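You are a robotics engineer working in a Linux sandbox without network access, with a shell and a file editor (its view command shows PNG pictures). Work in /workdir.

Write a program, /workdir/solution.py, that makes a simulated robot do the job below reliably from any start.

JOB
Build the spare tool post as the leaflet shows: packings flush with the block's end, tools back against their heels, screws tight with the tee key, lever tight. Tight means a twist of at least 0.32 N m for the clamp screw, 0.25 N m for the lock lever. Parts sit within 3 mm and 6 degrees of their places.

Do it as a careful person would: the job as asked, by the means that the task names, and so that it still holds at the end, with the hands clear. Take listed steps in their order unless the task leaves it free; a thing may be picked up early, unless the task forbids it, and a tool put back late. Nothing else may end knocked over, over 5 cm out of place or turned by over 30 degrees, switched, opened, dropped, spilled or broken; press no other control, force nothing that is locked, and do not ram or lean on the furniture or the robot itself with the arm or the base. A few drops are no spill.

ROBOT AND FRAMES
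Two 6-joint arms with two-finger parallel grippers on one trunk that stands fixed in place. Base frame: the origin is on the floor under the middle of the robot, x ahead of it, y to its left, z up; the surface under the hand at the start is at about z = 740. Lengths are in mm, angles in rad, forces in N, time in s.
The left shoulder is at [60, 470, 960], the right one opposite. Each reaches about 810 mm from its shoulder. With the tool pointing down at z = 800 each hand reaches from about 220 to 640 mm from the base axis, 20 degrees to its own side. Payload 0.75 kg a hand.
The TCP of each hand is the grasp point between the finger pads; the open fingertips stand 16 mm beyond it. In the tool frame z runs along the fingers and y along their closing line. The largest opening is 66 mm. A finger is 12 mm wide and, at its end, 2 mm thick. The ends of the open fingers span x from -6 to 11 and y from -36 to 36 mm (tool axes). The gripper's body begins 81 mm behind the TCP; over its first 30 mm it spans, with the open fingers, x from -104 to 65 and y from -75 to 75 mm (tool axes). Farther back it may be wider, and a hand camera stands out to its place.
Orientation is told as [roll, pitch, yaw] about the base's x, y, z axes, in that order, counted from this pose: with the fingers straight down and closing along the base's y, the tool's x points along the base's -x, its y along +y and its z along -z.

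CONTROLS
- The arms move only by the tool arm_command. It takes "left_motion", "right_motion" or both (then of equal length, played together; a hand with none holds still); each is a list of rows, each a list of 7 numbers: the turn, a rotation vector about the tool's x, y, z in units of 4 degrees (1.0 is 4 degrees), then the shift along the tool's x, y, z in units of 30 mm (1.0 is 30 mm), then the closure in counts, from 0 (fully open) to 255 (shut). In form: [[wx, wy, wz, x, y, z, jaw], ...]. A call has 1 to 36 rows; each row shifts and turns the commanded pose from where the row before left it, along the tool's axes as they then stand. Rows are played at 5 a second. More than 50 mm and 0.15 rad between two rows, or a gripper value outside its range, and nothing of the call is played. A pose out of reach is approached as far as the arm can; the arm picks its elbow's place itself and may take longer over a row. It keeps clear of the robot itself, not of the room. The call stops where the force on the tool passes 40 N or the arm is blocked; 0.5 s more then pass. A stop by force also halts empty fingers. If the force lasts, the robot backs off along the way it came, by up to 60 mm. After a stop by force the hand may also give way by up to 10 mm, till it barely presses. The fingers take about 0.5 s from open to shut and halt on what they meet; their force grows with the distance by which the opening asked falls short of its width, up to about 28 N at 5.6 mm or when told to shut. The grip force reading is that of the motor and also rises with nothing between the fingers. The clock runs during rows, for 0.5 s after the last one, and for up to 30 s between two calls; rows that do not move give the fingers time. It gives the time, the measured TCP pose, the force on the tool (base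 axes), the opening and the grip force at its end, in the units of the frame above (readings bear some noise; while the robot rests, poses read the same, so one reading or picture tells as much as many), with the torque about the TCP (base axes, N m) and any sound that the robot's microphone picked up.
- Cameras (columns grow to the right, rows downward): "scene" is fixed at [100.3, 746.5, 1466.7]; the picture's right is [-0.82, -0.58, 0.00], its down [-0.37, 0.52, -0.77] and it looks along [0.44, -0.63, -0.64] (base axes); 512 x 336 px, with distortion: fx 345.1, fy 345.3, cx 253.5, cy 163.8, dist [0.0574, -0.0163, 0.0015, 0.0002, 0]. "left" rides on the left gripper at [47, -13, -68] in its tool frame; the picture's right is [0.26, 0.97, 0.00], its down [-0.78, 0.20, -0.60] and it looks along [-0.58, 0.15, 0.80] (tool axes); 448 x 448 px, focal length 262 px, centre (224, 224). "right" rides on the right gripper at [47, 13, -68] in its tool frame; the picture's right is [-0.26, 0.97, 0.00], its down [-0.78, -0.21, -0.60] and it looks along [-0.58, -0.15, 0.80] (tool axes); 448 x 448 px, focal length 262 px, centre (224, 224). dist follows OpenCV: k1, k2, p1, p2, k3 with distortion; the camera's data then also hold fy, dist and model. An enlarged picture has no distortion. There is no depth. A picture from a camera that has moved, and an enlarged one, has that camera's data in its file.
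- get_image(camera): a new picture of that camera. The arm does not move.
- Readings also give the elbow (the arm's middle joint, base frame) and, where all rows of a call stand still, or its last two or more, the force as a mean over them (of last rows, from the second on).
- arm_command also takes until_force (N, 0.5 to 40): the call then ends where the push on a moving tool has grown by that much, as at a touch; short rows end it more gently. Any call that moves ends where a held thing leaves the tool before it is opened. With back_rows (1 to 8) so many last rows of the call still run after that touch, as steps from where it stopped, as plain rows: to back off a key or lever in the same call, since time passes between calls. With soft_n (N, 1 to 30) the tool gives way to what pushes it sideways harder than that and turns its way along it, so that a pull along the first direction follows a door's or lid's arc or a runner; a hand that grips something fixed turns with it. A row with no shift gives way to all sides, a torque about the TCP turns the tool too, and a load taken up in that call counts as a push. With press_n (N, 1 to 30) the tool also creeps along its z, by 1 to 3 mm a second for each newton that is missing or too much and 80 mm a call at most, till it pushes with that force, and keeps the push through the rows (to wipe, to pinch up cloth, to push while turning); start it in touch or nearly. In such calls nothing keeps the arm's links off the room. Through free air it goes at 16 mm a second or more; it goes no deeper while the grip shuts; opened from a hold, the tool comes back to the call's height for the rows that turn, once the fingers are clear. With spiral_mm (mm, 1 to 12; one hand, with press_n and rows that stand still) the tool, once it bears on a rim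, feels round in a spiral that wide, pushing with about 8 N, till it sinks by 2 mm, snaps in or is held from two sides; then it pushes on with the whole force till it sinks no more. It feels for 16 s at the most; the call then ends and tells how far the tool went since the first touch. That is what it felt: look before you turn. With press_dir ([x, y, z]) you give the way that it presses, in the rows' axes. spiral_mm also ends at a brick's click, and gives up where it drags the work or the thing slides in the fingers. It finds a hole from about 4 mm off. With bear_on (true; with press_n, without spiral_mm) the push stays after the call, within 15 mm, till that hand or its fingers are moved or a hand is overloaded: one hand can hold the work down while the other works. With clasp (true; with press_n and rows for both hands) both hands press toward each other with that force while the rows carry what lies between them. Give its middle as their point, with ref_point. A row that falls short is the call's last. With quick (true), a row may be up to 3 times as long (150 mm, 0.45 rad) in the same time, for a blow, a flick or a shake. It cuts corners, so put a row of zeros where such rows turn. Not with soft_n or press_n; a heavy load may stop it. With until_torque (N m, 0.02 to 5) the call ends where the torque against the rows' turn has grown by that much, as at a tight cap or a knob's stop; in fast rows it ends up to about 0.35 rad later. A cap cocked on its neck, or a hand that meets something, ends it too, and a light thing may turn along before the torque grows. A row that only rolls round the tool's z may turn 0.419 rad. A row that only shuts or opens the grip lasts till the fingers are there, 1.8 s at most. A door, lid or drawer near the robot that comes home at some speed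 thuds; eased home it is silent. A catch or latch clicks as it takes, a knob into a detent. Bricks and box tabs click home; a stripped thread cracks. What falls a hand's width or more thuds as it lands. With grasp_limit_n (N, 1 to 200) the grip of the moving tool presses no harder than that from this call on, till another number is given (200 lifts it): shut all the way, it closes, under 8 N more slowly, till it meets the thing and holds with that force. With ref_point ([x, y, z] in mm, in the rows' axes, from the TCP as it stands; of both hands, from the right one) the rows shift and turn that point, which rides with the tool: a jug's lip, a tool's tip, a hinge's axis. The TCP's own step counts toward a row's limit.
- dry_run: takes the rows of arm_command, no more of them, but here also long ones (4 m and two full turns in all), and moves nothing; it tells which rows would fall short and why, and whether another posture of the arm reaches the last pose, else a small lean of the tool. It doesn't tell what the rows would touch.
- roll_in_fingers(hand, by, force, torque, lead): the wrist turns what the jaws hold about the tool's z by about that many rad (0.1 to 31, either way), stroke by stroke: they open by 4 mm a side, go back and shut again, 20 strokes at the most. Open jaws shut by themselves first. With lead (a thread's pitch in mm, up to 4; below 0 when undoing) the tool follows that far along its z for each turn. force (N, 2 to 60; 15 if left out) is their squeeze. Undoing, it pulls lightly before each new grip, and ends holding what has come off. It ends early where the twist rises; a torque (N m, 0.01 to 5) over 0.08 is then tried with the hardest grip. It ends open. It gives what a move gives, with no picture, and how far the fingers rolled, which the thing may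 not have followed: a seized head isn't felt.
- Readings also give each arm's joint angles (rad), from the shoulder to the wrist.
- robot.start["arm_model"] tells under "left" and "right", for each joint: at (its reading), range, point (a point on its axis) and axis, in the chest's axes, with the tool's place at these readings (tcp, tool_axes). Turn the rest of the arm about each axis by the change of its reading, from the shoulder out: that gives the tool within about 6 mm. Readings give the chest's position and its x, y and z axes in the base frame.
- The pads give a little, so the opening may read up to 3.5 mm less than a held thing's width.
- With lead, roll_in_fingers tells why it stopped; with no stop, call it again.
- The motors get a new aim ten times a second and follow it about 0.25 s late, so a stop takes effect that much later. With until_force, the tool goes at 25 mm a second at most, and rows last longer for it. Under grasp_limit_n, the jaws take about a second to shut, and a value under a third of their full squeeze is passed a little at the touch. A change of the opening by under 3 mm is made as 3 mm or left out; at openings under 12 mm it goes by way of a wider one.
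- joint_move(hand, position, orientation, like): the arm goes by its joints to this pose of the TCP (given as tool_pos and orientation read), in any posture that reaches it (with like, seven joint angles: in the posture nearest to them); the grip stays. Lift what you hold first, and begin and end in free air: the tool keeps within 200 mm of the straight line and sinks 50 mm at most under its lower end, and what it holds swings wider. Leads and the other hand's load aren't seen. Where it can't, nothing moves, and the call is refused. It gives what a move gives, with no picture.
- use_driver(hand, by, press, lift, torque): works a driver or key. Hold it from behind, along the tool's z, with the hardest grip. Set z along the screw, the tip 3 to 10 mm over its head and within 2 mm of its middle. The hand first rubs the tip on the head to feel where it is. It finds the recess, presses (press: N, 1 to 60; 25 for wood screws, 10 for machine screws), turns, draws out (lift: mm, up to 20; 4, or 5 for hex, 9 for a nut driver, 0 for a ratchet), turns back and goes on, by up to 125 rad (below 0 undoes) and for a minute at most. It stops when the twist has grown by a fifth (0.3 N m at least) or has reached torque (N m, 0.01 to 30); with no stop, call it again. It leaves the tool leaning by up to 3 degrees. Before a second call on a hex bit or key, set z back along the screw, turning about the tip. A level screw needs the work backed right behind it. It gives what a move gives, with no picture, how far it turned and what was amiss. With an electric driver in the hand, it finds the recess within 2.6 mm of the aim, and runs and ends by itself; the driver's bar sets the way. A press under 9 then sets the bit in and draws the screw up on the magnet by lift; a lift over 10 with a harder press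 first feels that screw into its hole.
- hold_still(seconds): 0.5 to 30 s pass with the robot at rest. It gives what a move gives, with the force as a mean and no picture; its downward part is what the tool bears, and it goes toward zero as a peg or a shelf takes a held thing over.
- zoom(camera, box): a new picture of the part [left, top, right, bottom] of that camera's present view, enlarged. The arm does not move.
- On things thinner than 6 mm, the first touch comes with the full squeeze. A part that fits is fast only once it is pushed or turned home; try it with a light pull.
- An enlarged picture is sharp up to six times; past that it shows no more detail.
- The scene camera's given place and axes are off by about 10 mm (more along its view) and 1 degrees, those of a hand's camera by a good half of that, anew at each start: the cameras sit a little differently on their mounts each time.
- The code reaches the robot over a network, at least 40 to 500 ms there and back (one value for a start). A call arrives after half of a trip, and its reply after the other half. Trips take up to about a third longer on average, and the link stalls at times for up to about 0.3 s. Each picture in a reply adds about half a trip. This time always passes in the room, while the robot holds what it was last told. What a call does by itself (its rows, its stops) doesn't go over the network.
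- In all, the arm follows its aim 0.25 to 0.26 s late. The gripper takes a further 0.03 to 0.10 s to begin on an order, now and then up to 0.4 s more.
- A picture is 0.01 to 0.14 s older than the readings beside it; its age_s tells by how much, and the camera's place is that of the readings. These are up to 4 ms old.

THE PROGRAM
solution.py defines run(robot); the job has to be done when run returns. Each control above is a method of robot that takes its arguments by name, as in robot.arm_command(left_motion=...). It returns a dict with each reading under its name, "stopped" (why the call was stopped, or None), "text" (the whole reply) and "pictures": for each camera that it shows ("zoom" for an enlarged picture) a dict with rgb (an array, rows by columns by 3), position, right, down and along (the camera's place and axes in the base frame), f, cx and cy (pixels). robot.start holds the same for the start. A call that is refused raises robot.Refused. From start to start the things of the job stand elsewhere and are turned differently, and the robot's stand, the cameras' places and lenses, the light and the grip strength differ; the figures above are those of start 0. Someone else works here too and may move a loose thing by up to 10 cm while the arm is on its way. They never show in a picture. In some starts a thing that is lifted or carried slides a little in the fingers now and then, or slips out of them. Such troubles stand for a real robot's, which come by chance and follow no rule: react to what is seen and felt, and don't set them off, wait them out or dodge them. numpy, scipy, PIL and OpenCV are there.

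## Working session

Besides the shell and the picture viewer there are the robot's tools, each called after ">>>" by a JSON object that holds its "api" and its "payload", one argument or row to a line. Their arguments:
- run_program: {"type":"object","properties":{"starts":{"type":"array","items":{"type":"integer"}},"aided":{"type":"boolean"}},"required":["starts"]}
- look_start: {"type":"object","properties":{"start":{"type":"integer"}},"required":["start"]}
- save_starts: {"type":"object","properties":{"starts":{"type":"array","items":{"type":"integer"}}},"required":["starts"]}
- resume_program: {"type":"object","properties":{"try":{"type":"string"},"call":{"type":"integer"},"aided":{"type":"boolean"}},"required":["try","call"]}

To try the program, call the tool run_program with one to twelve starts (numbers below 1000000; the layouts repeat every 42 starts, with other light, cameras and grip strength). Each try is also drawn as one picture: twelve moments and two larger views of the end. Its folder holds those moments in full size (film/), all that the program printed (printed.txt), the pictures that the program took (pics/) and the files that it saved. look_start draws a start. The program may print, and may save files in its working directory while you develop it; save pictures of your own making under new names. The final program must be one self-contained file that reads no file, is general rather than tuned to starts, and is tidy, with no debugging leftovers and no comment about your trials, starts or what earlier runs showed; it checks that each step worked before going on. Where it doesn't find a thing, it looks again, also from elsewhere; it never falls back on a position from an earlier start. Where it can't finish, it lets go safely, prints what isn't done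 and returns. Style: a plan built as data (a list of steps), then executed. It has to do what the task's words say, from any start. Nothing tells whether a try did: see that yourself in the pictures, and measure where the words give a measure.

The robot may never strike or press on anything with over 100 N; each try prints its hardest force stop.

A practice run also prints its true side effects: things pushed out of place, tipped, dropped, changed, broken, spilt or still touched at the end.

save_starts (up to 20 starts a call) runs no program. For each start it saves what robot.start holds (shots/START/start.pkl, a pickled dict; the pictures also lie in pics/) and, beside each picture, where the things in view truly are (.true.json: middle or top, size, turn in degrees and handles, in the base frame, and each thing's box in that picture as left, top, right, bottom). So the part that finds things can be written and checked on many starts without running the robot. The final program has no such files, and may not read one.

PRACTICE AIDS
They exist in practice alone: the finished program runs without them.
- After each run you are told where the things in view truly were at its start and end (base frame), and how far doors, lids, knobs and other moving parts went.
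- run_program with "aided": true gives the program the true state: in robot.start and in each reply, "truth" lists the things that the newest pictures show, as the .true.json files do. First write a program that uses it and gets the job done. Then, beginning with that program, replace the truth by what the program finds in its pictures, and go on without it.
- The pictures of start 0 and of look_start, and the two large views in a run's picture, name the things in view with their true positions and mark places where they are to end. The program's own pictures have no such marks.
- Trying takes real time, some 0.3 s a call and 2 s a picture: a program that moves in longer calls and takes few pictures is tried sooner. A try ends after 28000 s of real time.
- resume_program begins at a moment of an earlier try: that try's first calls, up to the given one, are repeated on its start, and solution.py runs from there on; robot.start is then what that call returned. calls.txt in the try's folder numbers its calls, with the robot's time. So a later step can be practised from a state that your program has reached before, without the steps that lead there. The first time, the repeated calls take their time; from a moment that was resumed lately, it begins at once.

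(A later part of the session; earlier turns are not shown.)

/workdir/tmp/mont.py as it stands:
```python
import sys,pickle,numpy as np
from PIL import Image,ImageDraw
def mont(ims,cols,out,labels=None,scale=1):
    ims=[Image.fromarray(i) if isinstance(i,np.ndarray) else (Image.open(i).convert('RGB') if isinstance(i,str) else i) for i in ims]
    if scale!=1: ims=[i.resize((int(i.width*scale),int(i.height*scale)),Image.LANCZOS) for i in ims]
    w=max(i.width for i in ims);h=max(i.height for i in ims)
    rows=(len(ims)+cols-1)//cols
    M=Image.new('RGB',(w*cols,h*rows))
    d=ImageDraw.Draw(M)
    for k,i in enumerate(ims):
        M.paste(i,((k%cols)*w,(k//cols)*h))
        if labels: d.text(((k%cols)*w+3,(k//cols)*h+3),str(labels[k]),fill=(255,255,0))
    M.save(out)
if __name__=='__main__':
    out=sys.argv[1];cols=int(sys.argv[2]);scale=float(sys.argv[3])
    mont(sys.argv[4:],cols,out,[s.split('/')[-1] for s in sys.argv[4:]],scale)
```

View /workdir/tmp/m.png

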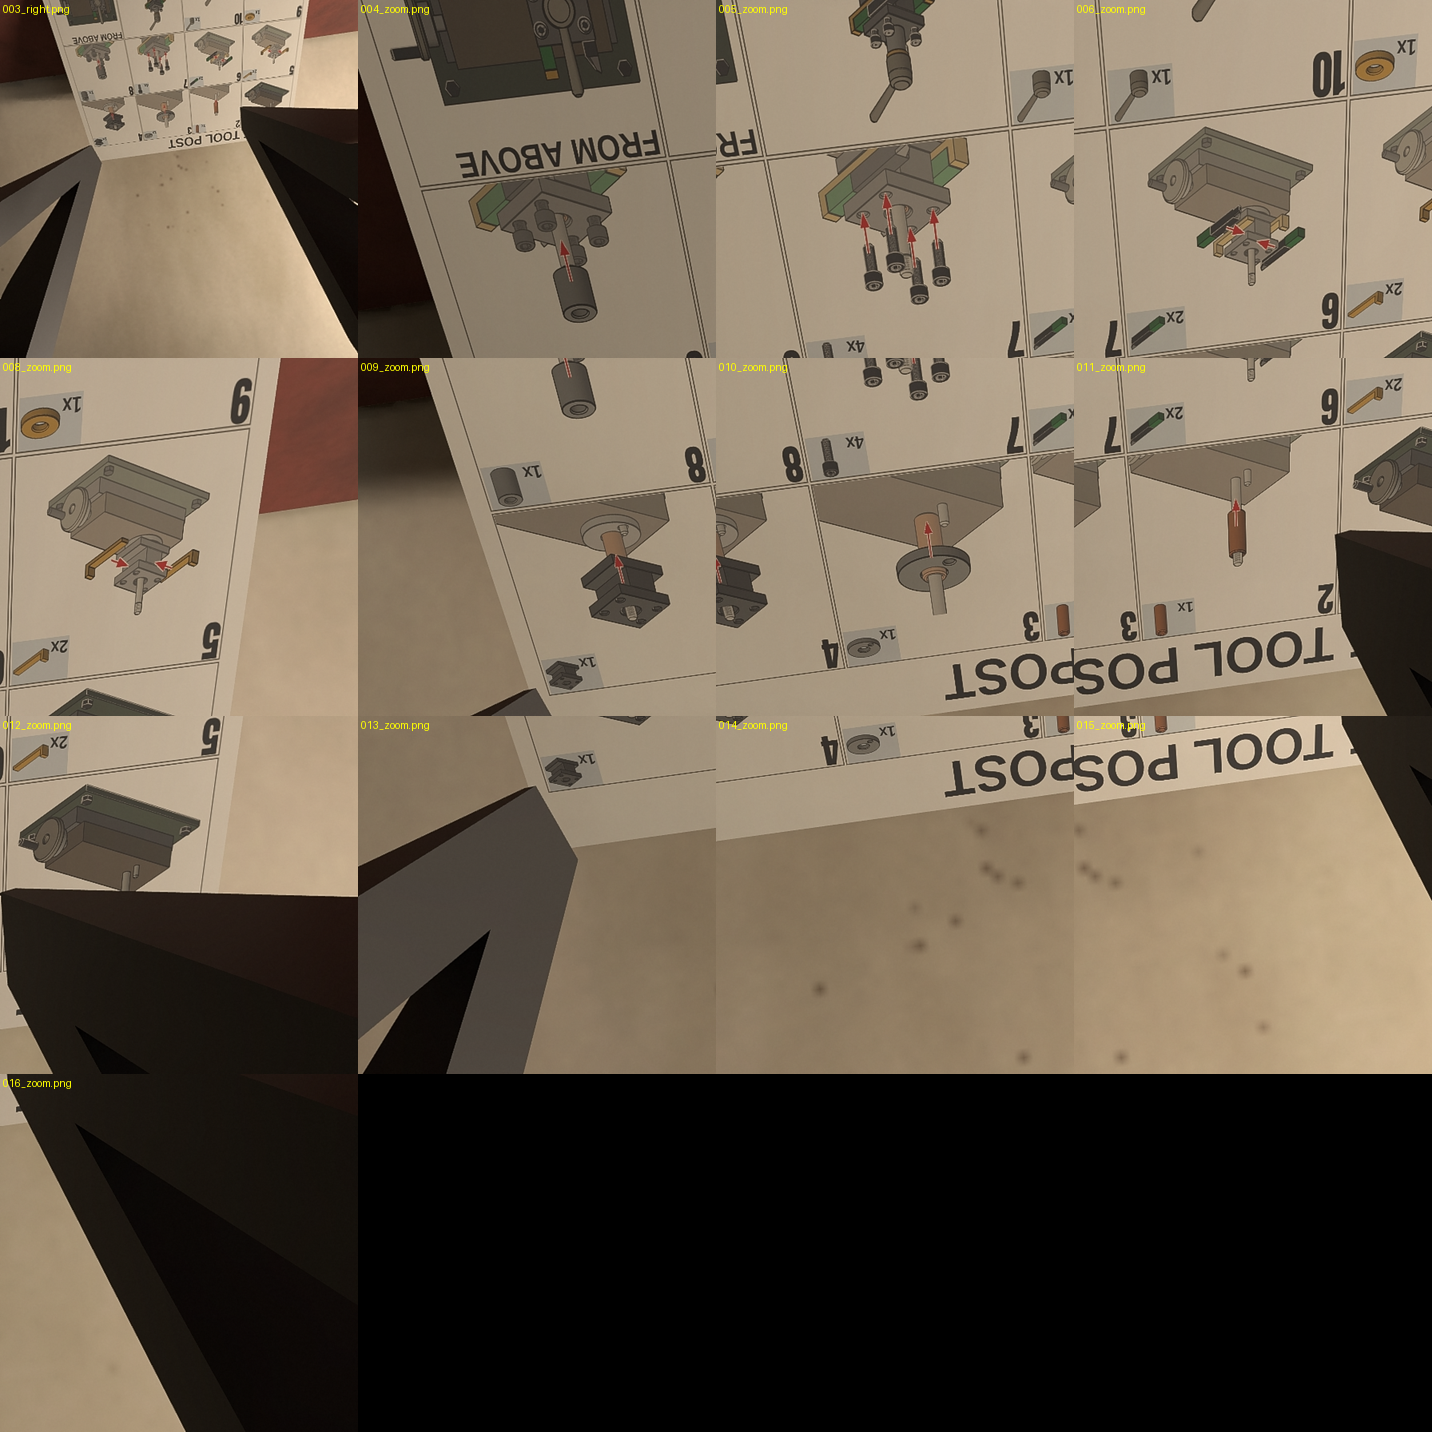

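```bash
cd /workdir; cat > solution.py <<'EOF'
import numpy as np
def run(robot):
    r=robot.joint_move(hand='left',position=[400,400,1050],orientation=[0,0,0])
    r=robot.joint_move(hand='right',position=[620,-90,980],orientation=[0,-0.65,0.15])
    r=robot.get_image(camera='right')
    for y in range(0,2):
        for x in range(4):
            robot.zoom(camera='right',box=[50+x*75,10+y*70,50+x*75+110,y*70+120])
EOF
```

```text
(no output)
```

>>> {"api": "run_program", "payload": {
  "starts": [0],
  "aided": true
}}

```text
start 0: the program ran to its end; ended at 8 s after 11 calls; force stops 0; side effects: none; picture: runs/006_start0/film.png
truly, at the start (base frame, mm): bronze pivot sleeve middle [442.0, 23.0, 764.0], turned 88.0 degrees; seating ring middle [723.0, 318.0, 744.0], turned 32.0 degrees; slotted tool block middle [529.0, 233.0, 761.0], turned 90.0 degrees; heeled packing middle [431.0, 447.0, 748.0], turned -113.0 degrees; green lathe tool middle [679.0, 426.0, 746.0], turned -100.0 degrees; heeled packing middle [402.0, 303.0, 748.0], turned 177.0 degrees; green lathe tool middle [540.0, 388.0, 746.0], turned -107.0 degrees; tall post collar middle [542.0, -382.0, 754.0], turned 34.0 degrees; brass thrust washer middle [659.0, -107.0, 762.0], turned -126.0 degrees; clamp screw middle [412.0, -49.0, 745.0], turned -64.0 degrees; clamp screw middle [546.0, -171.0, 745.0], turned -115.0 degrees; clamp screw middle [367.0, -268.0, 745.0], turned 87.0 degrees; clamp screw middle [370.0, -354.0, 745.0], turned 96.0 degrees; lock lever middle [650.0, -264.0, 751.0], turned -16.0 degrees; screw block middle [450.0, -280.0, 751.0], turned -90.0 degrees; washer peg middle [659.0, -107.0, 752.0], turned -126.0 degrees
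truly, at the end (base frame, mm): bronze pivot sleeve middle [442.0, 23.0, 764.0], turned 88.0 degrees; seating ring middle [723.0, 318.0, 744.0], turned 32.0 degrees; slotted tool block middle [529.0, 233.0, 761.0], turned 90.0 degrees; heeled packing middle [431.0, 447.0, 748.0], turned -113.0 degrees; green lathe tool middle [679.0, 426.0, 746.0], turned -100.0 degrees; heeled packing middle [402.0, 303.0, 748.0], turned 177.0 degrees; green lathe tool middle [540.0, 388.0, 746.0], turned -107.0 degrees; clamp screw middle [412.0, -49.0, 745.0], turned -64.0 degrees; washer peg middle [659.0, -107.0, 752.0], turned -126.0 degrees; tool post leaflet middle [870.0, -11.0, 873.0], turned -92.0 degrees; packing rest middle [450.0, 360.0, 747.0], turned -90.0 degrees; screw block middle [450.0, -280.0, 751.0], turned -90.0 degrees
```

```bash
cd /workdir; python3 - <<'EOF'
import sys,glob;sys.path.insert(0,'tmp')
from mont import *
fs=sorted(glob.glob('runs/006_start0/pics/*.png'))[3:]
mont([Image.open(f).rotate(180) for f in fs],3,'tmp/m.png',[f.split('/')[-1] for f in fs])
EOF
```

```text
(no output)
```

View /workdir/tmp/m.png

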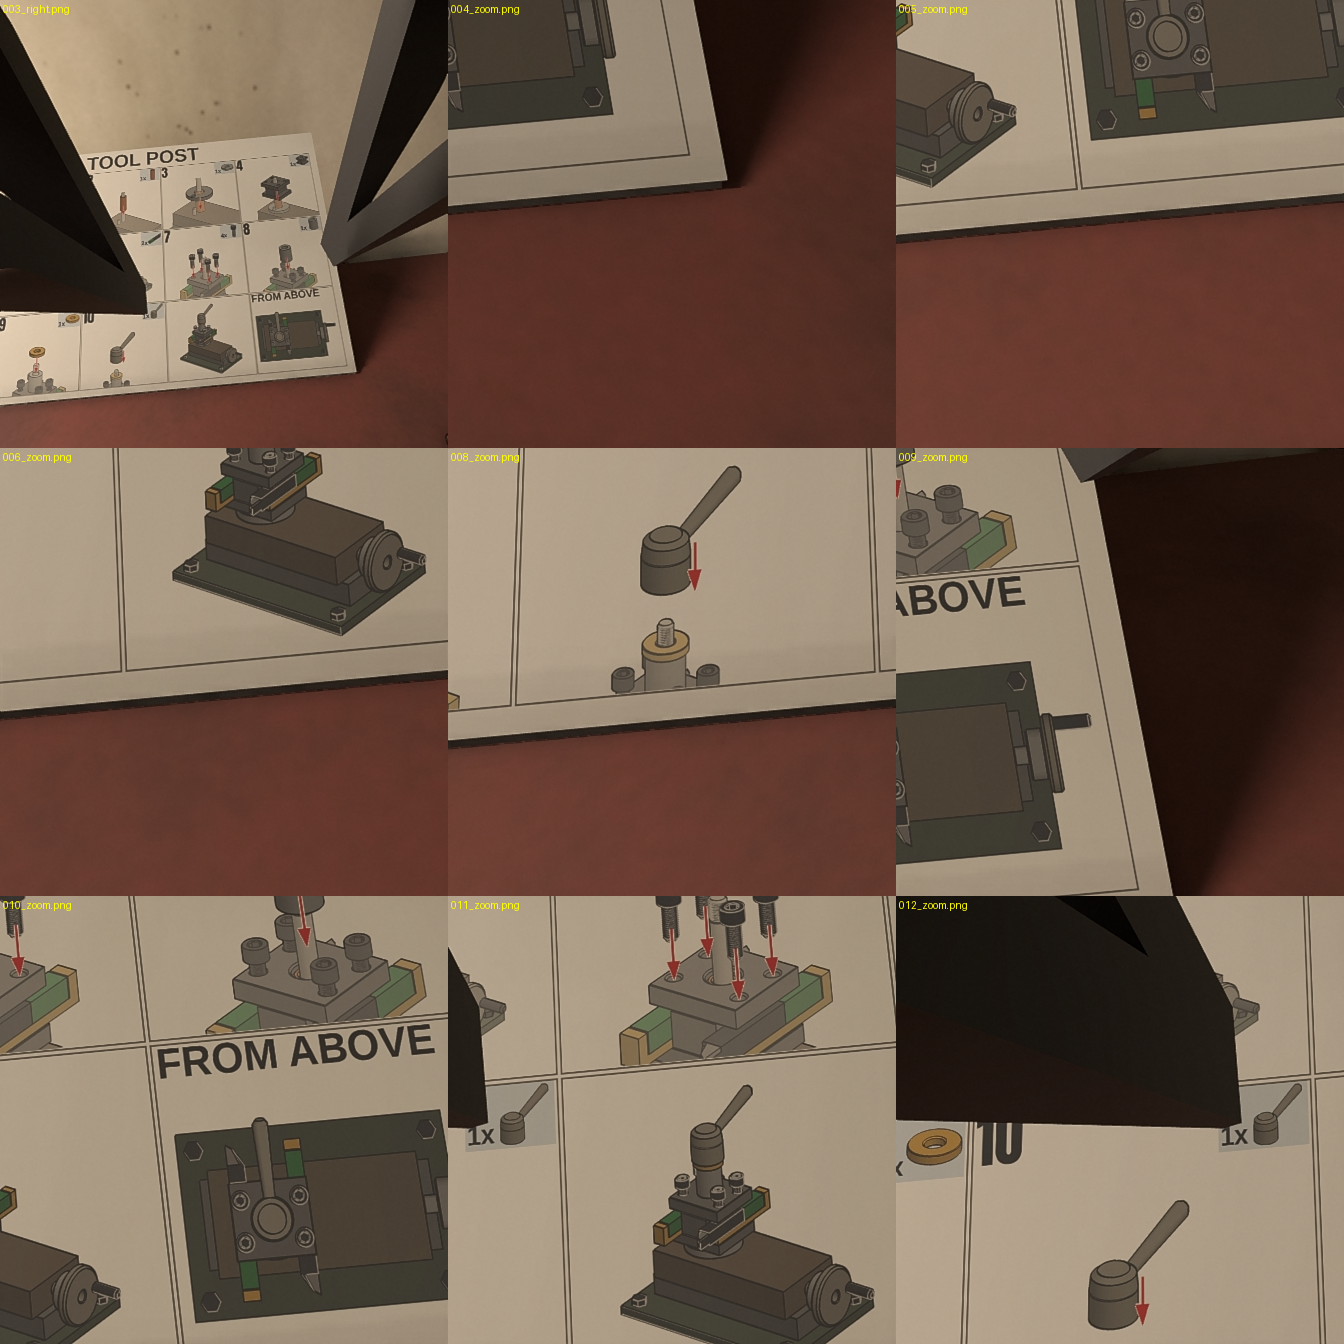

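```bash
cd /workdir; cat > solution.py <<'EOF'
import numpy as np, time
from scipy.spatial.transform import Rotation as Rot
np.set_printoptions(precision=2,suppress=True,linewidth=200)
def run(robot):
    def show(tag,r):
        print(tag,r['clock'],r['left_tool_pos'],r['left_orientation'],r['left_contact_force'],r['left_ft_torque'],r['left_opening'],r['left_joint angles'],list(r['pictures']))
    r=robot.joint_move(hand='left',position=[500,250,900],orientation=[0,0,0]); show('jm',r)
    t=time.time()
    r=robot.arm_command(left_motion=[[0,0,0,0,0,0,0]]); show('zero',r); print(r['text'], r.keys())
    r=robot.arm_command(left_motion=[[0,0,0,0,0,0,0]]); show('zero',r)
    for ax in range(3):
        for s in (1,1,1,1,-1,-1,-1,-1,-1,-1):
            row=[0]*7; row[3+ax]=s/30
            r=robot.arm_command(left_motion=[row]); show(f'{ax} {s}',r)
    print(time.time()-t)
    r=robot.hold_still(seconds=2); show('hold',r)
    r=robot.dry_run(left_motion=[[0,0,0,-10,0,0,0]])
    print(r['text'], r.keys())
EOF
```

```text
(no output)
```

>>> {"api": "run_program", "payload": {
  "starts": [0],
  "aided": true
}}

```text
start 0: the program ran to its end; ended at 39 s after 35 calls; force stops 0; side effects: none; picture: runs/007_start0/film.png
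truly, at the start (base frame, mm): bronze pivot sleeve middle [442.0, 23.0, 764.0], turned 88.0 degrees; seating ring middle [723.0, 318.0, 744.0], turned 32.0 degrees; slotted tool block middle [529.0, 233.0, 761.0], turned 90.0 degrees; heeled packing middle [431.0, 447.0, 748.0], turned -113.0 degrees; green lathe tool middle [679.0, 426.0, 746.0], turned -100.0 degrees; heeled packing middle [402.0, 303.0, 748.0], turned 177.0 degrees; green lathe tool middle [540.0, 388.0, 746.0], turned -107.0 degrees; tall post collar middle [542.0, -382.0, 754.0], turned 34.0 degrees; brass thrust washer middle [659.0, -107.0, 762.0], turned -126.0 degrees; clamp screw middle [412.0, -49.0, 745.0], turned -64.0 degrees; clamp screw middle [546.0, -171.0, 745.0], turned -115.0 degrees; clamp screw middle [367.0, -268.0, 745.0], turned 87.0 degrees; clamp screw middle [370.0, -354.0, 745.0], turned 96.0 degrees; lock lever middle [650.0, -264.0, 751.0], turned -16.0 degrees; screw block middle [450.0, -280.0, 751.0], turned -90.0 degrees; washer peg middle [659.0, -107.0, 752.0], turned -126.0 degrees
truly, at the end (base frame, mm): bronze pivot sleeve middle [442.0, 23.0, 764.0], turned 88.0 degrees; seating ring middle [723.0, 318.0, 744.0], turned 32.0 degrees; slotted tool block middle [529.0, 233.0, 761.0], turned 90.0 degrees; heeled packing middle [431.0, 447.0, 748.0], turned -113.0 degrees; green lathe tool middle [679.0, 426.0, 746.0], turned -100.0 degrees; heeled packing middle [402.0, 303.0, 748.0], turned 177.0 degrees; green lathe tool middle [540.0, 388.0, 746.0], turned -107.0 degrees; tall post collar middle [542.0, -382.0, 754.0], turned 34.0 degrees; brass thrust washer middle [659.0, -107.0, 762.0], turned -126.0 degrees; clamp screw middle [412.0, -49.0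, 745.0], turned -64.0 degrees; clamp screw middle [546.0, -171.0, 745.0], turned -115.0 degrees; clamp screw middle [367.0, -268.0, 745.0], turned 87.0 degrees; clamp screw middle [370.0, -354.0, 745.0], turned 96.0 degrees; lock lever middle [650.0, -264.0, 751.0], turned -16.0 degrees; packing rest middle [450.0, 360.0, 747.0], turned -90.0 degrees; screw block middle [450.0, -280.0, 751.0], turned -90.0 degrees
0.05, -0.06, 0.0] 65.9 [0.457, 0.55, 0.0, 1.328, 0.002, 1.281, 0.456] []
1 -1 21.7 [500.0, 253.1, 894.2] [0.007, 0.016, 0.0] [-3.5, 2.5, 0.9] [-0.07, -0.02, 0.02] 65.9 [0.457, 0.552, 0.0, 1.326, 0.002, 1.281, 0.456] []
1 -1 22.7 [499.7, 252.6, 894.1] [0.007, 0.016, 0.0] [-8.4, 4.6, -0.9] [-0.09, -0.1, 0.01] 65.9 [0.459, 0.552, 0.0, 1.326, 0.002, 1.281, 0.457] []
1 -1 23.9 [499.5, 251.8, 894.1] [0.007, 0.014, 0.0] [-8.8, 5.5, -1.1] [-0.1, -0.15, 0.01] 65.9 [0.461, 0.552, 0.0, 1.326, 0.002, 1.281, 0.459] []
1 -1 24.9 [499.6, 250.2, 894.1] [0.007, 0.014, 0.0] [-9.8, 5.8, -0.5] [-0.15, -0.15, -0.01] 65.9 [0.463, 0.553, 0.0, 1.321, 0.002, 1.283, 0.461] []
2 1 26.0 [499.8, 250.1, 894.1] [0.007, 0.014, 0.0] [-5.0, 2.9, 0.5] [-0.02, 0.0, -0.01] 65.9 [0.463, 0.555, 0.0, 1.319, 0.002, 1.285, 0.463] []
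2 1 27.1 [499.8, 250.0, 894.0] [0.007, 0.014, 0.0] [-3.7, 2.1, 2.1] [0.03, 0.16, 0.0] 65.9 [0.464, 0.555, 0.0, 1.319, 0.002, 1.283, 0.463] []
2 1 28.2 [500.1, 249.8, 893.8] [0.007, 0.014, 0.0] [-2.4, 1.4, 2.4] [0.03, 0.22, 0.01] 65.9 [0.464, 0.557, 0.0, 1.319, 0.0, 1.281, 0.463] []
2 1 29.3 [500.2, 249.8, 892.4] [0.007, 0.014, 0.0] [-4.4, 1.7, 1.7] [0.06, 0.19, -0.01] 65.9 [0.464, 0.559, 0.0, 1.319, 0.0, 1.281, 0.463] []
2 -1 30.3 [500.3, 249.8, 892.3] [0.007, 0.014, -0.001] [-5.3, 2.2, 0.7] [0.01, 0.06, -0.01] 65.9 [0.464, 0.559, 0.0, 1.319, 0.0, 1.281, 0.463] []
2 -1 31.4 [500.3, 249.7, 892.2] [0.007, 0.014, -0.001] [-3.8, 2.9, 1.3] [0.01, 0.08, -0.02] 65.9 [0.464, 0.559, 0.0, 1.319, 0.0, 1.281, 0.463] []
2 -1 32.4 [500.2, 249.7, 892.2] [0.007, 0.016, -0.001] [-8.0, 4.0, -0.6] [-0.09, -0.2, -0.03] 65.9 [0.464, 0.559, 0.0, 1.319, 0.0, 1.281, 0.463] []
2 -1 33.4 [499.9, 249.9, 892.3] [0.009, 0.018, -0.001] [-7.9, 3.9, -0.2] [-0.14, -0.17, 0.02] 65.9 [0.464, 0.559, 0.0, 1.318, 0.0, 1.285, 0.463] []
2 -1 34.5 [499.2, 250.0, 892.6] [0.009, 0.019, -0.002] [-5.4, 3.8, -0.4] [-0.1, -0.17, -0.01] 65.9 [0.464, 0.56, 0.0, 1.318, 0.0, 1.286, 0.463] []
2 -1 35.5 [498.9, 250.0, 892.7] [0.011, 0.021, -0.002] [-4.4, 2.9, -1.3] [-0.12, -0.2, 0.0] 65.9 [0.464, 0.56, 0.0, 1.318, 0.0, 1.288, 0.463] []
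11.488258600234985
hold 38.3 [499.1, 249.9, 892.9] [0.011, 0.021, -0.002] [-3.9, 2.6, -1.2] [-0.08, -0.14, 0.02] 65.9 [0.464, 0.56, 0.0, 1.316, 0.0, 1.29, 0.463] []
left hand would fall short: row 1 (row 1: the arm is stretched; short by 197.0 mm and 0.0 rad; no clear posture reaches the last pose from here) dict_keys(['stopped', 'text', 'left hand would fall short', 'truth', 'pictures'])
```

```bash
cd /workdir; cat runs/007_start0/printed.txt | cut -c1-200 | head -60
```

```text
jm 1.5 [494.3, 251.5, 895.2] [0.007, 0.019, 0.0] [-9.1, 4.6, -0.4] [0.06, 0.13, 0.02] 65.9 [0.464, 0.539, 0.0, 1.344, 0.003, 1.281, 0.463] []
zero 2.6 [495.7, 251.2, 894.2] [0.007, 0.019, 0.0] [-8.1, 3.7, 1.2] [0.12, 0.2, 0.0] 65.9 [0.464, 0.543, 0.0, 1.34, 0.003, 1.278, 0.461] []
clock: 2.6
left_tool_pos: [495.7, 251.2, 894.2]
left_orientation: [0.007, 0.019, 0.0]
left_contact_force: [-8.1, 3.7, 1.2]
left_mean force: [-9.38, 4.47, 0.14]
left_ft_torque: [0.12, 0.2, 0.0]
left_opening: 65.9
left_grasp_force: 0.1
left_joint angles: [0.464, 0.543, 0.0, 1.34, 0.003, 1.278, 0.461]
left_elbow: [244.0, 377.9, 1186.1]
right_tool_pos: [342.7, -86.7, 1018.3]
right_orientation: [-0.009, 0.007, 0.002]
right_contact_force: [4.3, 5.0, 3.5]
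right_mean force: [4.43, 5.07, 3.15]
right_ft_torque: [-0.14, 0.06, 0.01]
right_opening: 65.9
right_grasp_force: 0.0
right_joint angles: [0.935, 0.429, 0.0, 1.108, 0.0, 1.616, 0.934]
right_elbow: [166.1, -326.0, 1208.0]
left joints allow a turn about the tool's z of: [3.491, -2.443]
chest position: [-0.0, -0.1, 960.1]
chest axes: [[1.0, 0.0, 0.0], [0.0, 1.0, 0.0], [0.0, 0.0, 1.0]] dict_keys(['stopped', 'text', 'clock', 'left_tool_pos', 'left_orientation', 'left_contact_force', 'left_mean force', 'left_ft_torque', '
zero 3.6 [496.0, 251.1, 894.3] [0.005, 0.017, 0.0] [-8.5, 4.2, 0.9] [0.15, 0.13, 0.01] 65.9 [0.464, 0.543, 0.0, 1.34, 0.003, 1.278, 0.461] []
0 1 4.7 [496.5, 251.1, 894.1] [0.005, 0.016, 0.0] [-2.8, 1.7, 0.5] [0.11, 0.18, 0.0] 65.9 [0.464, 0.545, 0.0, 1.339, 0.003, 1.276, 0.461] []
0 1 5.8 [497.0, 250.8, 894.0] [0.004, 0.014, 0.0] [2.2, -1.0, 2.0] [0.09, 0.16, -0.07] 65.9 [0.464, 0.545, 0.0, 1.339, 0.003, 1.274, 0.461] []
0 1 6.8 [496.3, 251.2, 892.8] [0.005, 0.016, 0.0] [3.7, -1.9, 2.6] [0.08, 0.2, 0.01] 65.9 [0.464, 0.545, 0.0, 1.344, 0.003, 1.271, 0.461] []
0 1 7.9 [495.4, 251.6, 891.6] [0.007, 0.019, 0.0] [5.6, -2.6, 1.3] [0.12, 0.19, 0.03] 65.9 [0.464, 0.545, 0.0, 1.347, 0.003, 1.271, 0.461] []
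0 -1 9.0 [495.2, 251.7, 891.4] [0.007, 0.019, 0.0] [3.9, -2.0, 1.3] [0.09, 0.17, -0.01] 65.9 [0.464, 0.545, 0.0, 1.347, 0.003, 1.271, 0.461] []
0 -1 10.2 [495.1, 251.7, 891.2] [0.007, 0.019, 0.0] [-3.7, 1.5, 0.1] [-0.01, 0.02, 0.03] 65.9 [0.464, 0.545, 0.0, 1.347, 0.003, 1.271, 0.461] []
0 -1 11.2 [495.2, 251.7, 891.3] [0.007, 0.019, 0.0] [-3.5, 1.1, 0.4] [0.01, 0.04, -0.01] 65.9 [0.464, 0.545, 0.0, 1.347, 0.003, 1.271, 0.461] []
0 -1 12.2 [496.3, 251.2, 892.5] [0.003, 0.016, 0.0] [-9.8, 4.7, -2.0] [-0.07, -0.19, 0.03] 65.9 [0.464, 0.545, 0.0, 1.342, 0.003, 1.271, 0.461] []
0 -1 13.2 [497.0, 251.0, 893.2] [0.003, 0.014, -0.002] [-10.2, 4.8, -1.3] [-0.04, -0.19, 0.01] 65.9 [0.463, 0.545, 0.0, 1.34, 0.003, 1.271, 0.461] []
0 -1 14.3 [498.1, 250.8, 894.6] [0.005, 0.014, -0.002] [-10.8, 4.6, -0.3] [-0.14, -0.12, 0.0] 65.9 [0.463, 0.548, 0.0, 1.328, 0.002, 1.281, 0.461] []
1 1 15.3 [498.3, 250.7, 894.6] [0.005, 0.014, -0.002] [-7.4, 2.5, 0.8] [-0.08, 0.0, 0.03] 65.9 [0.463, 0.55, 0.0, 1.328, 0.002, 1.281, 0.461] []
1 1 16.4 [499.0, 251.3, 894.5] [0.005, 0.014, 0.0] [-2.9, 0.6, 1.4] [0.04, 0.08, 0.03] 65.9 [0.461, 0.55, 0.0, 1.328, 0.002, 1.281, 0.459] []
1 1 17.5 [499.4, 252.2, 894.7] [0.005, 0.014, -0.002] [-2.9, 1.3, 0.5] [-0.02, -0.02, 0.04] 65.9 [0.459, 0.55, 0.0, 1.328, 0.002, 1.281, 0.457] []
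1 1 18.5 [500.0, 253.2, 894.4] [0.007, 0.016, -0.001] [1.0, -1.6, 3.0] [0.01, 0.11, 0.02] 65.9 [0.457, 0.55, 0.0, 1.328, 0.002, 1.281, 0.456] []
1 -1 19.6 [499.9, 253.4, 894.2] [0.007, 0.016, 0.0] [-4.3, 1.3, 0.9] [-0.04, -0.01, 0.01] 65.9 [0.457, 0.55, 0.0, 1.328, 0.002, 1.281, 0.456] []
1 -1 20.7 [500.0, 253.3, 894.2] [0.007, 0.016, 0.0] [-5.4, 3.3, -0.4] [-0.05, -0.06, 0.0] 65.9 [0.457, 0.55, 0.0, 1.328, 0.002, 1.281, 0.456] []
1 -1 21.7 [500.0, 253.1, 894.2] [0.007, 0.016, 0.0] [-3.5, 2.5, 0.9] [-0.07, -0.02, 0.02] 65.9 [0.457, 0.552, 0.0, 1.326, 0.002, 1.281, 0.456] []
1 -1 22.7 [499.7, 252.6, 894.1] [0.007, 0.016, 0.0] [-8.4, 4.6, -0.9] [-0.09, -0.1, 0.01] 65.9 [0.459, 0.552, 0.0, 1.326, 0.002, 1.281, 0.457] []
1 -1 23.9 [499.5, 251.8, 894.1] [0.007, 0.014, 0.0] [-8.8, 5.5, -1.1] [-0.1, -0.15, 0.01] 65.9 [0.461, 0.552, 0.0, 1.326, 0.002, 1.281, 0.459] []
1 -1 24.9 [499.6, 250.2, 894.1] [0.007, 0.014, 0.0] [-9.8, 5.8, -0.5] [-0.15, -0.15, -0.01] 65.9 [0.463, 0.553, 0.0, 1.321, 0.002, 1.283, 0.461] []
2 1 26.0 [499.8, 250.1, 894.1] [0.007, 0.014, 0.0] [-5.0, 2.9, 0.5] [-0.02, 0.0, -0.01] 65.9 [0.463, 0.555, 0.0, 1.319, 0.002, 1.285, 0.463] []
2 1 27.1 [499.8, 250.0, 894.0] [0.007, 0.014, 0.0] [-3.7, 2.1, 2.1] [0.03, 0.16, 0.0] 65.9 [0.464, 0.555, 0.0, 1.319, 0.002, 1.283, 0.463] []
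2 1 28.2 [500.1, 249.8, 893.8] [0.007, 0.014, 0.0] [-2.4, 1.4, 2.4] [0.03, 0.22, 0.01] 65.9 [0.464, 0.557, 0.0, 1.319, 0.0, 1.281, 0.463] []
2 1 29.3 [500.2, 249.8, 892.4] [0.007, 0.014, 0.0] [-4.4, 1.7, 1.7] [0.06, 0.19, -0.01] 65.9 [0.464, 0.559, 0.0, 1.319, 0.0, 1.281, 0.463] []
2 -1 30.3 [500.3, 249.8, 892.3] [0.007, 0.014, -0.001] [-5.3, 2.2, 0.7] [0.01, 0.06, -0.01] 65.9 [0.464, 0.559, 0.0, 1.319, 0.0, 1.281, 0.463] []
2 -1 31.4 [500.3, 249.7, 892.2] [0.007, 0.014, -0.001] [-3.8, 2.9, 1.3] [0.01, 0.08, -0.02] 65.9 [0.464, 0.559, 0.0, 1.319, 0.0, 1.281, 0.463] []
2 -1 32.4 [500.2, 249.7, 892.2] [0.007, 0.016, -0.001] [-8.0, 4.0, -0.6] [-0.09, -0.2, -0.03] 65.9 [0.464, 0.559, 0.0, 1.319, 0.0, 1.281, 0.463] []
2 -1 33.4 [499.9, 249.9, 892.3] [0.009, 0.018, -0.001] [-7.9, 3.9, -0.2] [-0.14, -0.17, 0.02] 65.9 [0.464, 0.559, 0.0, 1.318, 0.0, 1.285, 0.463] []
2 -1 34.5 [499.2, 250.0, 892.6] [0.009, 0.019, -0.002] [-5.4, 3.8, -0.4] [-0.1, -0.17, -0.01] 65.9 [0.464, 0.56, 0.0, 1.318, 0.0, 1.286, 0.463] []
2 -1 35.5 [498.9, 250.0, 892.7] [0.011, 0.021, -0.002] [-4.4, 2.9, -1.3] [-0.12, -0.2, 0.0] 65.9 [0.464, 0.56, 0.0, 1.318, 0.0, 1.288, 0.463] []
11.488258600234985
hold 38.3 [499.1, 249.9, 892.9] [0.011, 0.021, -0.002] [-3.9, 2.6, -1.2] [-0.08, -0.14, 0.02] 65.9 [0.464, 0.56, 0.0, 1.316, 0.0, 1.29, 0.463] []
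left hand would fall short: row 1 (row 1: the arm is stretched; short by 197.0 mm and 0.0 rad; no clear posture reaches the last pose from here) dict_keys(['stopped', 'text', 'left hand would fall sho
```

```bash
cd /workdir; mkdir -p src exp; cat > exp/base.py <<'EOF'
import numpy as np, time, pickle, json
from scipy.spatial.transform import Rotation as Rot
np.set_printoptions(precision=2,suppress=True,linewidth=200)
R0=np.diag([-1.,1,-1])
def rot(v): return Rot.from_rotvec(v).as_matrix()
def rx(a): c,s=np.cos(a),np.sin(a); return np.array([[1,0,0],[0,c,-s],[0,s,c]])
def ry(a): c,s=np.cos(a),np.sin(a); return np.array([[c,0,s],[0,1,0],[-s,0,c]])
def rz(a): c,s=np.cos(a),np.sin(a); return np.array([[c,-s,0],[s,c,0],[0,0,1]])
def pose(R=np.eye(3),p=(0,0,0)):
    T=np.eye(4);T[:3,:3]=R;T[:3,3]=p;return T
def inv(T): return pose(T[:3,:3].T,-T[:3,:3].T@T[:3,3])
def logr(R): return Rot.from_matrix(R).as_rotvec()
def wrap(a): return (a+np.pi)%(2*np.pi)-np.pi
SH={'left':np.array([60,470,960.]),'right':np.array([60,-470,960.])}
SG={'left':-1,'right':1}
LIM=np.array([[-3.05,3.05],[-1.81,1.22],[0.22,3.1],[-3.05,3.05],[-1.83,2.19],[-3.05,3.05]])
def fk(h,q):
    s=SG[h];A=rz(s*q[0]);B=A@ry(q[1]+q[2]);R=B@rz(s*q[3])@ry(q[4])@rz(s*q[5])
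    return pose(R,SH[h]+A@ry(q[1])@[60,0,300]+300*B[:,2]+200*R[:,2])
def ik(h,T):
    s=SG[h];w=T[:3,3]-200*T[:3,2]-SH[h];a=np.arctan2(w[1],w[0]);r=np.hypot(w[0],w[1]);d=np.hypot(r,w[2])
    L=np.hypot(60,300);b=np.arctan2(60,300)
    c=(d*d-L*L-300**2)/(600*L)
    if abs(c)>1: return None
    e=np.arccos(c);q1=np.arctan2(r,w[2])-np.arctan2(300*np.sin(e),L+300*np.cos(e))-b;q2=e+b
    M=(rz(a)@ry(q1+q2)).T@T[:3,:3]
    q=np.array([s*a,q1,q2,s*np.arctan2(M[1,2],M[0,2]),np.arccos(np.clip(M[2,2],-1,1)),s*np.arctan2(M[2,1],-M[2,0])])
    return q if np.all((q>=LIM[:,0])&(q<=LIM[:,1])) else None
def toolR(az,tilt,roll=0): return rz(az)@ry(-tilt)@R0@rz(roll)
class Arm:
    def __init__(s,robot,h):
        s.robot=robot;s.h=h;s.jaw=0;s.take(robot.start);s.cmd=s.T.copy()
    def take(s,r):
        s.r=r;h=s.h;s.T=pose(Rot.from_euler('xyz',r[h+'_orientation']).as_matrix()@R0,r[h+'_tool_pos'])
        s.q=np.delete(r[h+'_joint angles'],2);s.F=np.array(r[h+'_contact_force']);s.M=np.array(r[h+'_ft_torque']);s.open=r[h+'_opening'];s.gf=r[h+'_grasp_force']
    def jm(s,T):
        r=s.robot.joint_move(hand=s.h,position=T[:3,3],orientation=Rot.from_matrix(T[:3,:3]@R0).as_euler('xyz'));s.take(r);s.cmd=T.copy();return r
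    def play(s,Ts,jaw=None,**kw):
        if jaw is not None: s.jaw=jaw
        for i in range(0,len(Ts),36):
            rows=[]
            for T in Ts[i:i+36]:
                D=inv(s.cmd)@T;rows.append([*(logr(D[:3,:3])/np.radians(4)),*(D[:3,3]/30),s.jaw]);s.cmd=T.copy()
            r=s.robot.arm_command(**{s.h+'_motion':rows},**kw);s.take(r)
            if r['stopped']: print('STOP',r['stopped']);break
        return r
    def line(s,T,v=40,w=0.12,hold=0,**kw):
        A=s.cmd;d=T[:3,3]-A[:3,3];a=logr(A[:3,:3].T@T[:3,:3]);n=max(1,int(np.ceil(max(np.linalg.norm(d)/v,np.linalg.norm(a)/w))))
        return s.play([pose(A[:3,:3]@rot(a*k/n),A[:3,3]+d*k/n) for k in range(1,n+1)]+[T]*hold,**kw)
    def joint(s,T,**kw):
        a=ik(s.h,s.cmd);b=ik(s.h,T);n=1
        while True:
            Ts=[fk(s.h,a+(b-a)*k/n) for k in range(n+1)]
            if all(np.linalg.norm((inv(x)@y)[:3,3])<45 and np.linalg.norm(logr((inv(x)@y)[:3,:3]))<.14 for x,y in zip(Ts,Ts[1:])): break
            n+=1
        return s.play(Ts[1:],**kw)
CAMP={'left':np.array([47,-13,-68.]),'right':np.array([47,13,-68.])}
def camR(h):
    s=SG[h];z=-CAMP[h]/np.linalg.norm(CAMP[h]);z=np.array([-0.575,-s*0.154,0.803]);z/=np.linalg.norm(z);x=np.array([-s*0.256,0.967,0]);x-=z*(x@z);x/=np.linalg.norm(x)
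    return np.stack([x,np.cross(z,x),z],1)
def campose(p): return pose(np.stack([p['right'],p['down'],p['along']],1),p['position'])
EOF
cat > exp/e1.py <<'EOF'
def run(robot):
    A=Arm(robot,'left');log=[]
    for p,az,t in [((500,250,900),-.5,0),((600,100,1000),-.6,.5),((330,350,900),-.3,.0)]:
        A.jm(pose(toolR(az,t),p));q0=ik('left',A.cmd);print('q0',q0)
        for s in [1,2,3,4,5,6,5,4,3,2,1,0,-1,-2,-3,-4,-5,-6,-5,-4,-3,-2,-1,0,1,2]:
            q=q0+s*0.006
            A.play([fk('left',q)],)
            qq=ik('left',A.T)
            print(s,((q-A.q)*1000).round(),((q-qq)*1000).round(),A.F,A.M)
        A.play([A.cmd]*10);print('rest',((q-A.q)*1000).round())
EOF
cat exp/base.py exp/e1.py > solution.py
```

```text
(no output)
```

>>> {"api": "run_program", "payload": {
  "starts": [0],
  "aided": true
}}

```text
start 0: the program ran to its end; ended at 100 s after 84 calls; force stops 0; side effects: none; picture: runs/008_start0/film.png
truly, at the start (base frame, mm): bronze pivot sleeve middle [442.0, 23.0, 764.0], turned 88.0 degrees; seating ring middle [723.0, 318.0, 744.0], turned 32.0 degrees; slotted tool block middle [529.0, 233.0, 761.0], turned 90.0 degrees; heeled packing middle [431.0, 447.0, 748.0], turned -113.0 degrees; green lathe tool middle [679.0, 426.0, 746.0], turned -100.0 degrees; heeled packing middle [402.0, 303.0, 748.0], turned 177.0 degrees; green lathe tool middle [540.0, 388.0, 746.0], turned -107.0 degrees; tall post collar middle [542.0, -382.0, 754.0], turned 34.0 degrees; brass thrust washer middle [659.0, -107.0, 762.0], turned -126.0 degrees; clamp screw middle [412.0, -49.0, 745.0], turned -64.0 degrees; clamp screw middle [546.0, -171.0, 745.0], turned -115.0 degrees; clamp screw middle [367.0, -268.0, 745.0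], turned 87.0 degrees; clamp screw middle [370.0, -354.0, 745.0], turned 96.0 degrees; lock lever middle [650.0, -264.0, 751.0], turned -16.0 degrees; screw block middle [450.0, -280.0, 751.0], turned -90.0 degrees; washer peg middle [659.0, -107.0, 752.0], turned -126.0 degrees
truly, at the end (base frame, mm): bronze pivot sleeve middle [442.0, 23.0, 764.0], turned 88.0 degrees; seating ring middle [723.0, 318.0, 744.0], turned 32.0 degrees; slotted tool block middle [529.0, 233.0, 761.0], turned 90.0 degrees; heeled packing middle [431.0, 447.0, 748.0], turned -113.0 degrees; green lathe tool middle [679.0, 426.0, 746.0], turned -100.0 degrees; heeled packing middle [402.0, 303.0, 748.0], turned 177.0 degrees; green lathe tool middle [540.0, 388.0, 746.0], turned -107.0 degrees; tall post collar middle [542.0, -382.0, 754.0], turned 34.0 degrees; brass thrust washer middle [659.0, -107.0, 762.0], turned -126.0 degrees; clamp screw middle [412.0, -49.0, 745.0], turned -64.0 degrees; clamp screw middle [546.0, -171.0, 745.0], turned -115.0 degrees; clamp screw middle [367.0, -268.0, 745.0], turned 87.0 degrees; clamp screw middle [370.0, -354.0, 745.0], turned 96.0 degrees; lock lever middle [650.0, -264.0, 751.0], turned -16.0 degrees; packing rest middle [450.0, 360.0, 747.0], turned -90.0 degrees; screw block middle [450.0, -280.0, 751.0], turned -90.0 degrees
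   5.   4.   1.] [ 6.1 -1.7 -1.4] [ 0.   -0.06 -0.02]
2 [  2. -20.   1.   7.   4.  -3.] [  4. -18.   0.   5.   5.  -2.] [ 5.6 -0.7 -1.3] [ 0.   -0.22 -0.06]
3 [  3. -14.   2.   4.   3.   3.] [  5. -11.   1.   3.   5.   5.] [ 3.1 -1.1  0.4] [-0.03 -0.22 -0.03]
4 [ 2. -8. -2.  3.  7.  6.] [ 2. -7. -3.  2.  6.  5.] [ 2.8 -0.5  1.4] [-0.07 -0.17 -0.04]
5 [-1. -2.  2.  4.  2. -4.] [-1. -0.  1.  5.  4. -6.] [ 0.6 -0.2  1.9] [-0.07 -0.21 -0.01]
6 [ 2. -2.  4.  5.  0.  2.] [3. 0. 3. 5. 1. 1.] [1.5 0.8 4. ] [-0.02 -0.13 -0.01]
5 [-4. -9. -3.  0. -4. -4.] [-4. -6. -5.  1. -4. -5.] [-3.3  1.4  1.2] [-0.04  0.01  0.05]
4 [ -3. -15.  -8.  -4.  -7.  -5.] [ -3. -12.  -9.  -3.  -7.  -5.] [-2.8  0.3 -1.2] [0.03 0.2  0.04]
3 [ -2. -21. -10.  -3.  -6.   0.] [ -1. -18. -11.  -3.  -7.   1.] [-0.9  0.  -2.5] [0.03 0.16 0.06]
2 [ -5. -26. -11.   0.  -2.  -6.] [ -5. -23. -13.  -0.  -0.  -7.] [ 0.9 -1.1 -3.1] [0.03 0.15 0.05]
1 [  2. -32. -10.  -4.  -2.   7.] [  2. -30. -12.  -6.  -3.   7.] [ 0.8  0.  -4. ] [0.03 0.19 0.06]
0 [ -4. -36.  -9.   0.  -7.  -1.] [ -4. -34. -10.   1.  -6.  -3.] [ 0.3 -1.  -5.2] [0.04 0.19 0.03]
-1 [ -3. -31. -13.  -3.  -4.  -3.] [ -4. -30. -14.  -3.  -4.  -4.] [ 0.8 -0.9 -5.3] [0.01 0.21 0.05]
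-2 [  1. -34. -10.  -5.  -5.   8.] [  1. -33. -11.  -5.  -5.   8.] [ 0.5 -0.7 -5.8] [0.06 0.16 0.  ]
-3 [ -3. -29. -15.  -2.   0.   2.] [ -4. -28. -15.  -2.   0.   2.] [ 1.  -1.7 -4.7] [0.04 0.21 0.02]
-4 [ -2. -35. -10.  -3.  -4.   0.] [ -2. -33. -12.  -3.  -4.  -0.] [ 0.5 -0.3 -4.8] [-0.03  0.08  0.06]
-5 [ -5. -33. -14.   1.   2.  -6.] [ -4. -29. -16.   0.   2.  -7.] [ 2.2 -1.1 -3.7] [0.02 0.21 0.02]
-6 [ -5. -33. -13.  -1.  -4.  -2.] [ -5. -32. -13.  -1.  -6.  -1.] [ 0.8 -1.  -4.5] [0.   0.09 0.06]
-5 [ -1. -27.  -6.   5.   2.  -8.] [ -1. -24.  -8.   5.   3.  -9.] [ 1.5  0.  -2.6] [-0.07 -0.09  0.04]
-4 [  3. -21.   0.   2.   4.   0.] [  3. -18.  -1.   2.   5.   2.] [ 4.7 -0.9  1.2] [-0.02 -0.13 -0.03]
-3 [  4. -15.   1.   1.   0.   4.] [  3. -11.   0.   2.  -1.   2.] [ 3.5 -0.9 -0.4] [-0.02 -0.22 -0.03]
-2 [ 3. -9.  2.  0.  2.  5.] [ 2. -7.  1.  0.  1.  2.] [ 2.6 -1.5  1. ] [-0.04 -0.2  -0.01]
-1 [ 2. -3.  1.  4.  3.  6.] [ 1. -0. -0.  5.  3.  4.] [ 1.4 -0.1  0.8] [-0.04 -0.17 -0.03]
0 [3. 3. 0. 0. 4. 3.] [ 2.  5. -1.  1.  3.  2.] [0.5 0.4 1.4] [-0.02 -0.12 -0.01]
1 [3. 2. 1. 1. 1. 7.] [3. 3. 0. 2. 1. 5.] [0.4 0.3 2.3] [-0.02 -0.06 -0.04]
2 [ 2.  1.  0.  2.  0. -1.] [ 2.  2. -1.  3.  1. -1.] [-0.4  0.2  1.8] [-0.03 -0.19 -0.06]
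rest [ 2.  1. -2.  2.  0. -1.]
```

```bash
cd /workdir; cat runs/008_start0/printed.txt | cut -c1-200 | sed 's/\] \[[^]]*\]/]/' | tr -s ' ' | head -58
```

```text
q0 [ 0.46 0.54 1.33 -0. 1.28 -0.04]
1 [ 2. -6. -5. 3. 3. 1.] [-2.9 2.1 1.7] [ 0.09 0.07 -0.03]
2 [ 1. -7. -1. 3. -0. 2.] [-3.3 2.4 1.6] [-0.07 -0.19 -0.02]
3 [-0. -6. 0. 8. 2. 3.] [-1.1 1.4 0.8] [-0.07 -0.18 -0.03]
4 [ 5. -5. 2. 1. 3. 2.] [0.4 0. 1.4] [-0.06 -0.2 -0.04]
5 [ 2. -5. -2. 6. 6. 1.] [-2.8 2.1 1.3] [-0.04 -0.22 0. ]
6 [ 6. -4. 2. 1. 5. 5.] [ 0.4 -0.6 2. ] [-0.03 -0.19 -0.05]
5 [ -2. -12. -6. -3. -3. -1.] [-5.9 3.8 0.9] [-0.01 0.05 0.03]
4 [ -1. -18. -8. -6. -6. -2.] [-4.1 1.3 -0.1] [0.03 0.17 0.03]
3 [ -1. -24. -13. -5. -3. -4.] [-5.8 3.2 -1.6] [-0.01 0.08 0.05]
2 [ -2. -30. -12. 2. -4. -0.] [-1.9 0.4 -1.7] [0.05 0.16 0.07]
1 [ -3. -34. -16. 1. -1. -2.] [ 0.9 0.3 -1.5] [0.06 0.17 0.01]
0 [ -4. -40. -11. 0. -5. -5.] [-1.6 0.5 -2.4] [0.01 0.07 0.03]
-1 [ -1. -46. -14. -4. -4. -2.] [-0.8 -0.7 -2.6] [0.08 0.19 0.01]
-2 [ -2. -50. -13. -3. -5. 3.] [ 0.4 -0.9 -4.6] [-0.03 0.05 0.07]
-3 [ -3. -47. -12. -4. -0. 2.] [ 5. -2.4 -3. ] [0.05 0.17 0.03]
-4 [ -2. -50. -13. -3. -5. -1.] [ 1.1 -1.1 -4.4] [0.05 0.22 0.08]
-5 [ -2. -53. -5. -2. -11. -3.] [ 5.1 -1.9 -3.4] [-0.01 0.18 0.05]
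-6 [ -1. -52. -9. -3. -8. -4.] [ 0.2 -0.6 -5.2] [0. 0.15 0.03]
-5 [ -1. -46. -1. 5. 2. -3.] [ 9.8 -3.5 -0.7] [0.02 0.1 0.02]
-4 [ 2. -40. 1. 6. 4. 1.] [ 9.2 -4.5 -0.1] [-0.03 -0.17 -0.03]
-3 [ 3. -32. 4. 3. 3. 4.] [ 6.6 -2.8 -1.1] [-0.04 -0.22 -0.05]
-2 [ 2. -28. -1. 5. 2. 4.] [ 6.9 -1.6 0.1] [ 0.01 -0.07 -0.08]
-1 [ 4. -22. 2. 1. -2. 3.] [ 1. 0.6 -0.1] [-0.01 -0.1 -0.02]
0 [ 3. -16. -4. 3. 5. 2.] [ 3.8 -1.7 1.4] [ 0.06 0.02 -0.04]
1 [ 4. -10. 0. 3. 4. 5.] [0.1 1.1 1. ] [-0.04 -0.2 -0.01]
2 [ 1. -5. -1. 5. 3. 4.] [-2. 2. 1.8] [-0.02 -0.18 -0.01]
rest [-0. -7. -3. 5. 3. 4.]
q0 [ 0.6 0.85 0.5 -0. 1.28 0. ]
1 [ 5. -11. -7. 1. -2. 2.] [-15.1 10.5 -4.3] [-0.08 -0.19 -0.02]
2 [ 4. -7. -9. -2. 4. 6.] [-6.3 5.2 -0.5] [ 0.04 -0.07 0. ]
3 [ 3. -15. 2. 2. -10. 2.] [-14.5 11.2 -4.2] [-0.02 -0.21 0.01]
4 [ 2. -17. 1. 5. -4. -1.] [ 5.2 -3.7 2.6] [0.14 0.14 0.01]
5 [ 3. -13. -4. 2. -2. 3.] [ 5.2 -3.5 2.7] [ 0.18 0.12 -0.01]
6 [ 2. -9. -1. 3. -1. -0.] [ 3.8 -2.3 3. ] [ 0.12 0.06 -0.02]
5 [ -4. -17. -2. 2. -11. -4.] [-7.3 6. -0.9] [0.07 0.2 0.02]
4 [ -2. -24. -6. -4. -3. 1.] [ 8.9 -7.3 3.9] [0.18 0.15 0.02]
3 [ -2. -29. -17. -5. 2. 2.] [-6.5 4.1 -3.6] [-0.14 -0.07 0.02]
2 [ -1. -35. 10. -4. -10. 1.] [ 7.8 -5.6 2.4] [0.13 0.12 0.01]
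1 [ -2. -37. -8. -4. -3. 2.] [-7. 4.9 -4.7] [-0.1 -0.13 -0.02]
0 [ -5. -40. 7. 3. -11. -2.] [-8.3 5.3 -4.5] [-0.15 -0.12 -0.01]
-1 [ -2. -46. 1. -4. -10. 2.] [-2.2 1.2 -2.8] [-0.05 0.04 -0.01]
-2 [ -4. -52. -4. -2. -7. -4.] [ 2.6 -2.2 -1.6] [ 0.05 0.12 -0.04]
-3 [ -2. -54. -10. -4. -3. -0.] [ 1.3 -0.4 -3.3] [-0.04 -0.08 0.03]
-4 [ -2. -53. -14. -3. 0. 1.] [ 5. -4.2 -1.6] [-0.04 0.05 0.02]
-5 [ -1. -56. -4. -4. -1. -3.] [ 15.9 -11.4 3.3] [0.06 0.2 0. ]
-6 [ -2. -49. -15. -5. 0. 2.] [11.4 -7.7 0.6] [0.05 0.08 0.01]
-5 [ 2. -45. -11. 3. 6. 2.] [15.5 -8.9 2.5] [-0.08 -0.03 -0.03]
-4 [ 3. -39. -12. 4. 7. 1.] [13.6 -8.4 3.1] [-0.05 -0.18 -0.01]
-3 [ 4. -31. -22. -1. 9. 4.] [-2.7 1.7 -3. ] [-0.1 -0.12 -0.04]
-2 [ 3. -24. -5. 4. -6. -2.] [-11.2 7.6 -4.9] [-0.05 -0.18 -0.01]
-1 [ 2. -19. -6. 6. -1. -2.] [-11.1 7.6 -4.2] [-0.04 -0.17 -0.03]
0 [ 4. -19. -9. -0. 1. 3.] [ 6.7 -3.9 2.7] [ 0.17 0.08 -0.01]
1 [ -0. -11. -12. 4. 2. -0.] [-13.4 9.9 -3.7] [-0.04 -0.15 -0.01]
2 [ 4. -10. -13. 3. 8. 1.] [ 4.6 -2.8 2.4] [0.13 0.14 0.03]
rest [ 2. -10. -18. 3. 10. 1.]
q0 [ 0.42 -0.05 2.2 -0. 1. 0.12]
1 [ 3. -26. -1. 4. 3. 4.] [ 6.1 -1.7 -1.4] [ 0. -0.06 -0.02]
```

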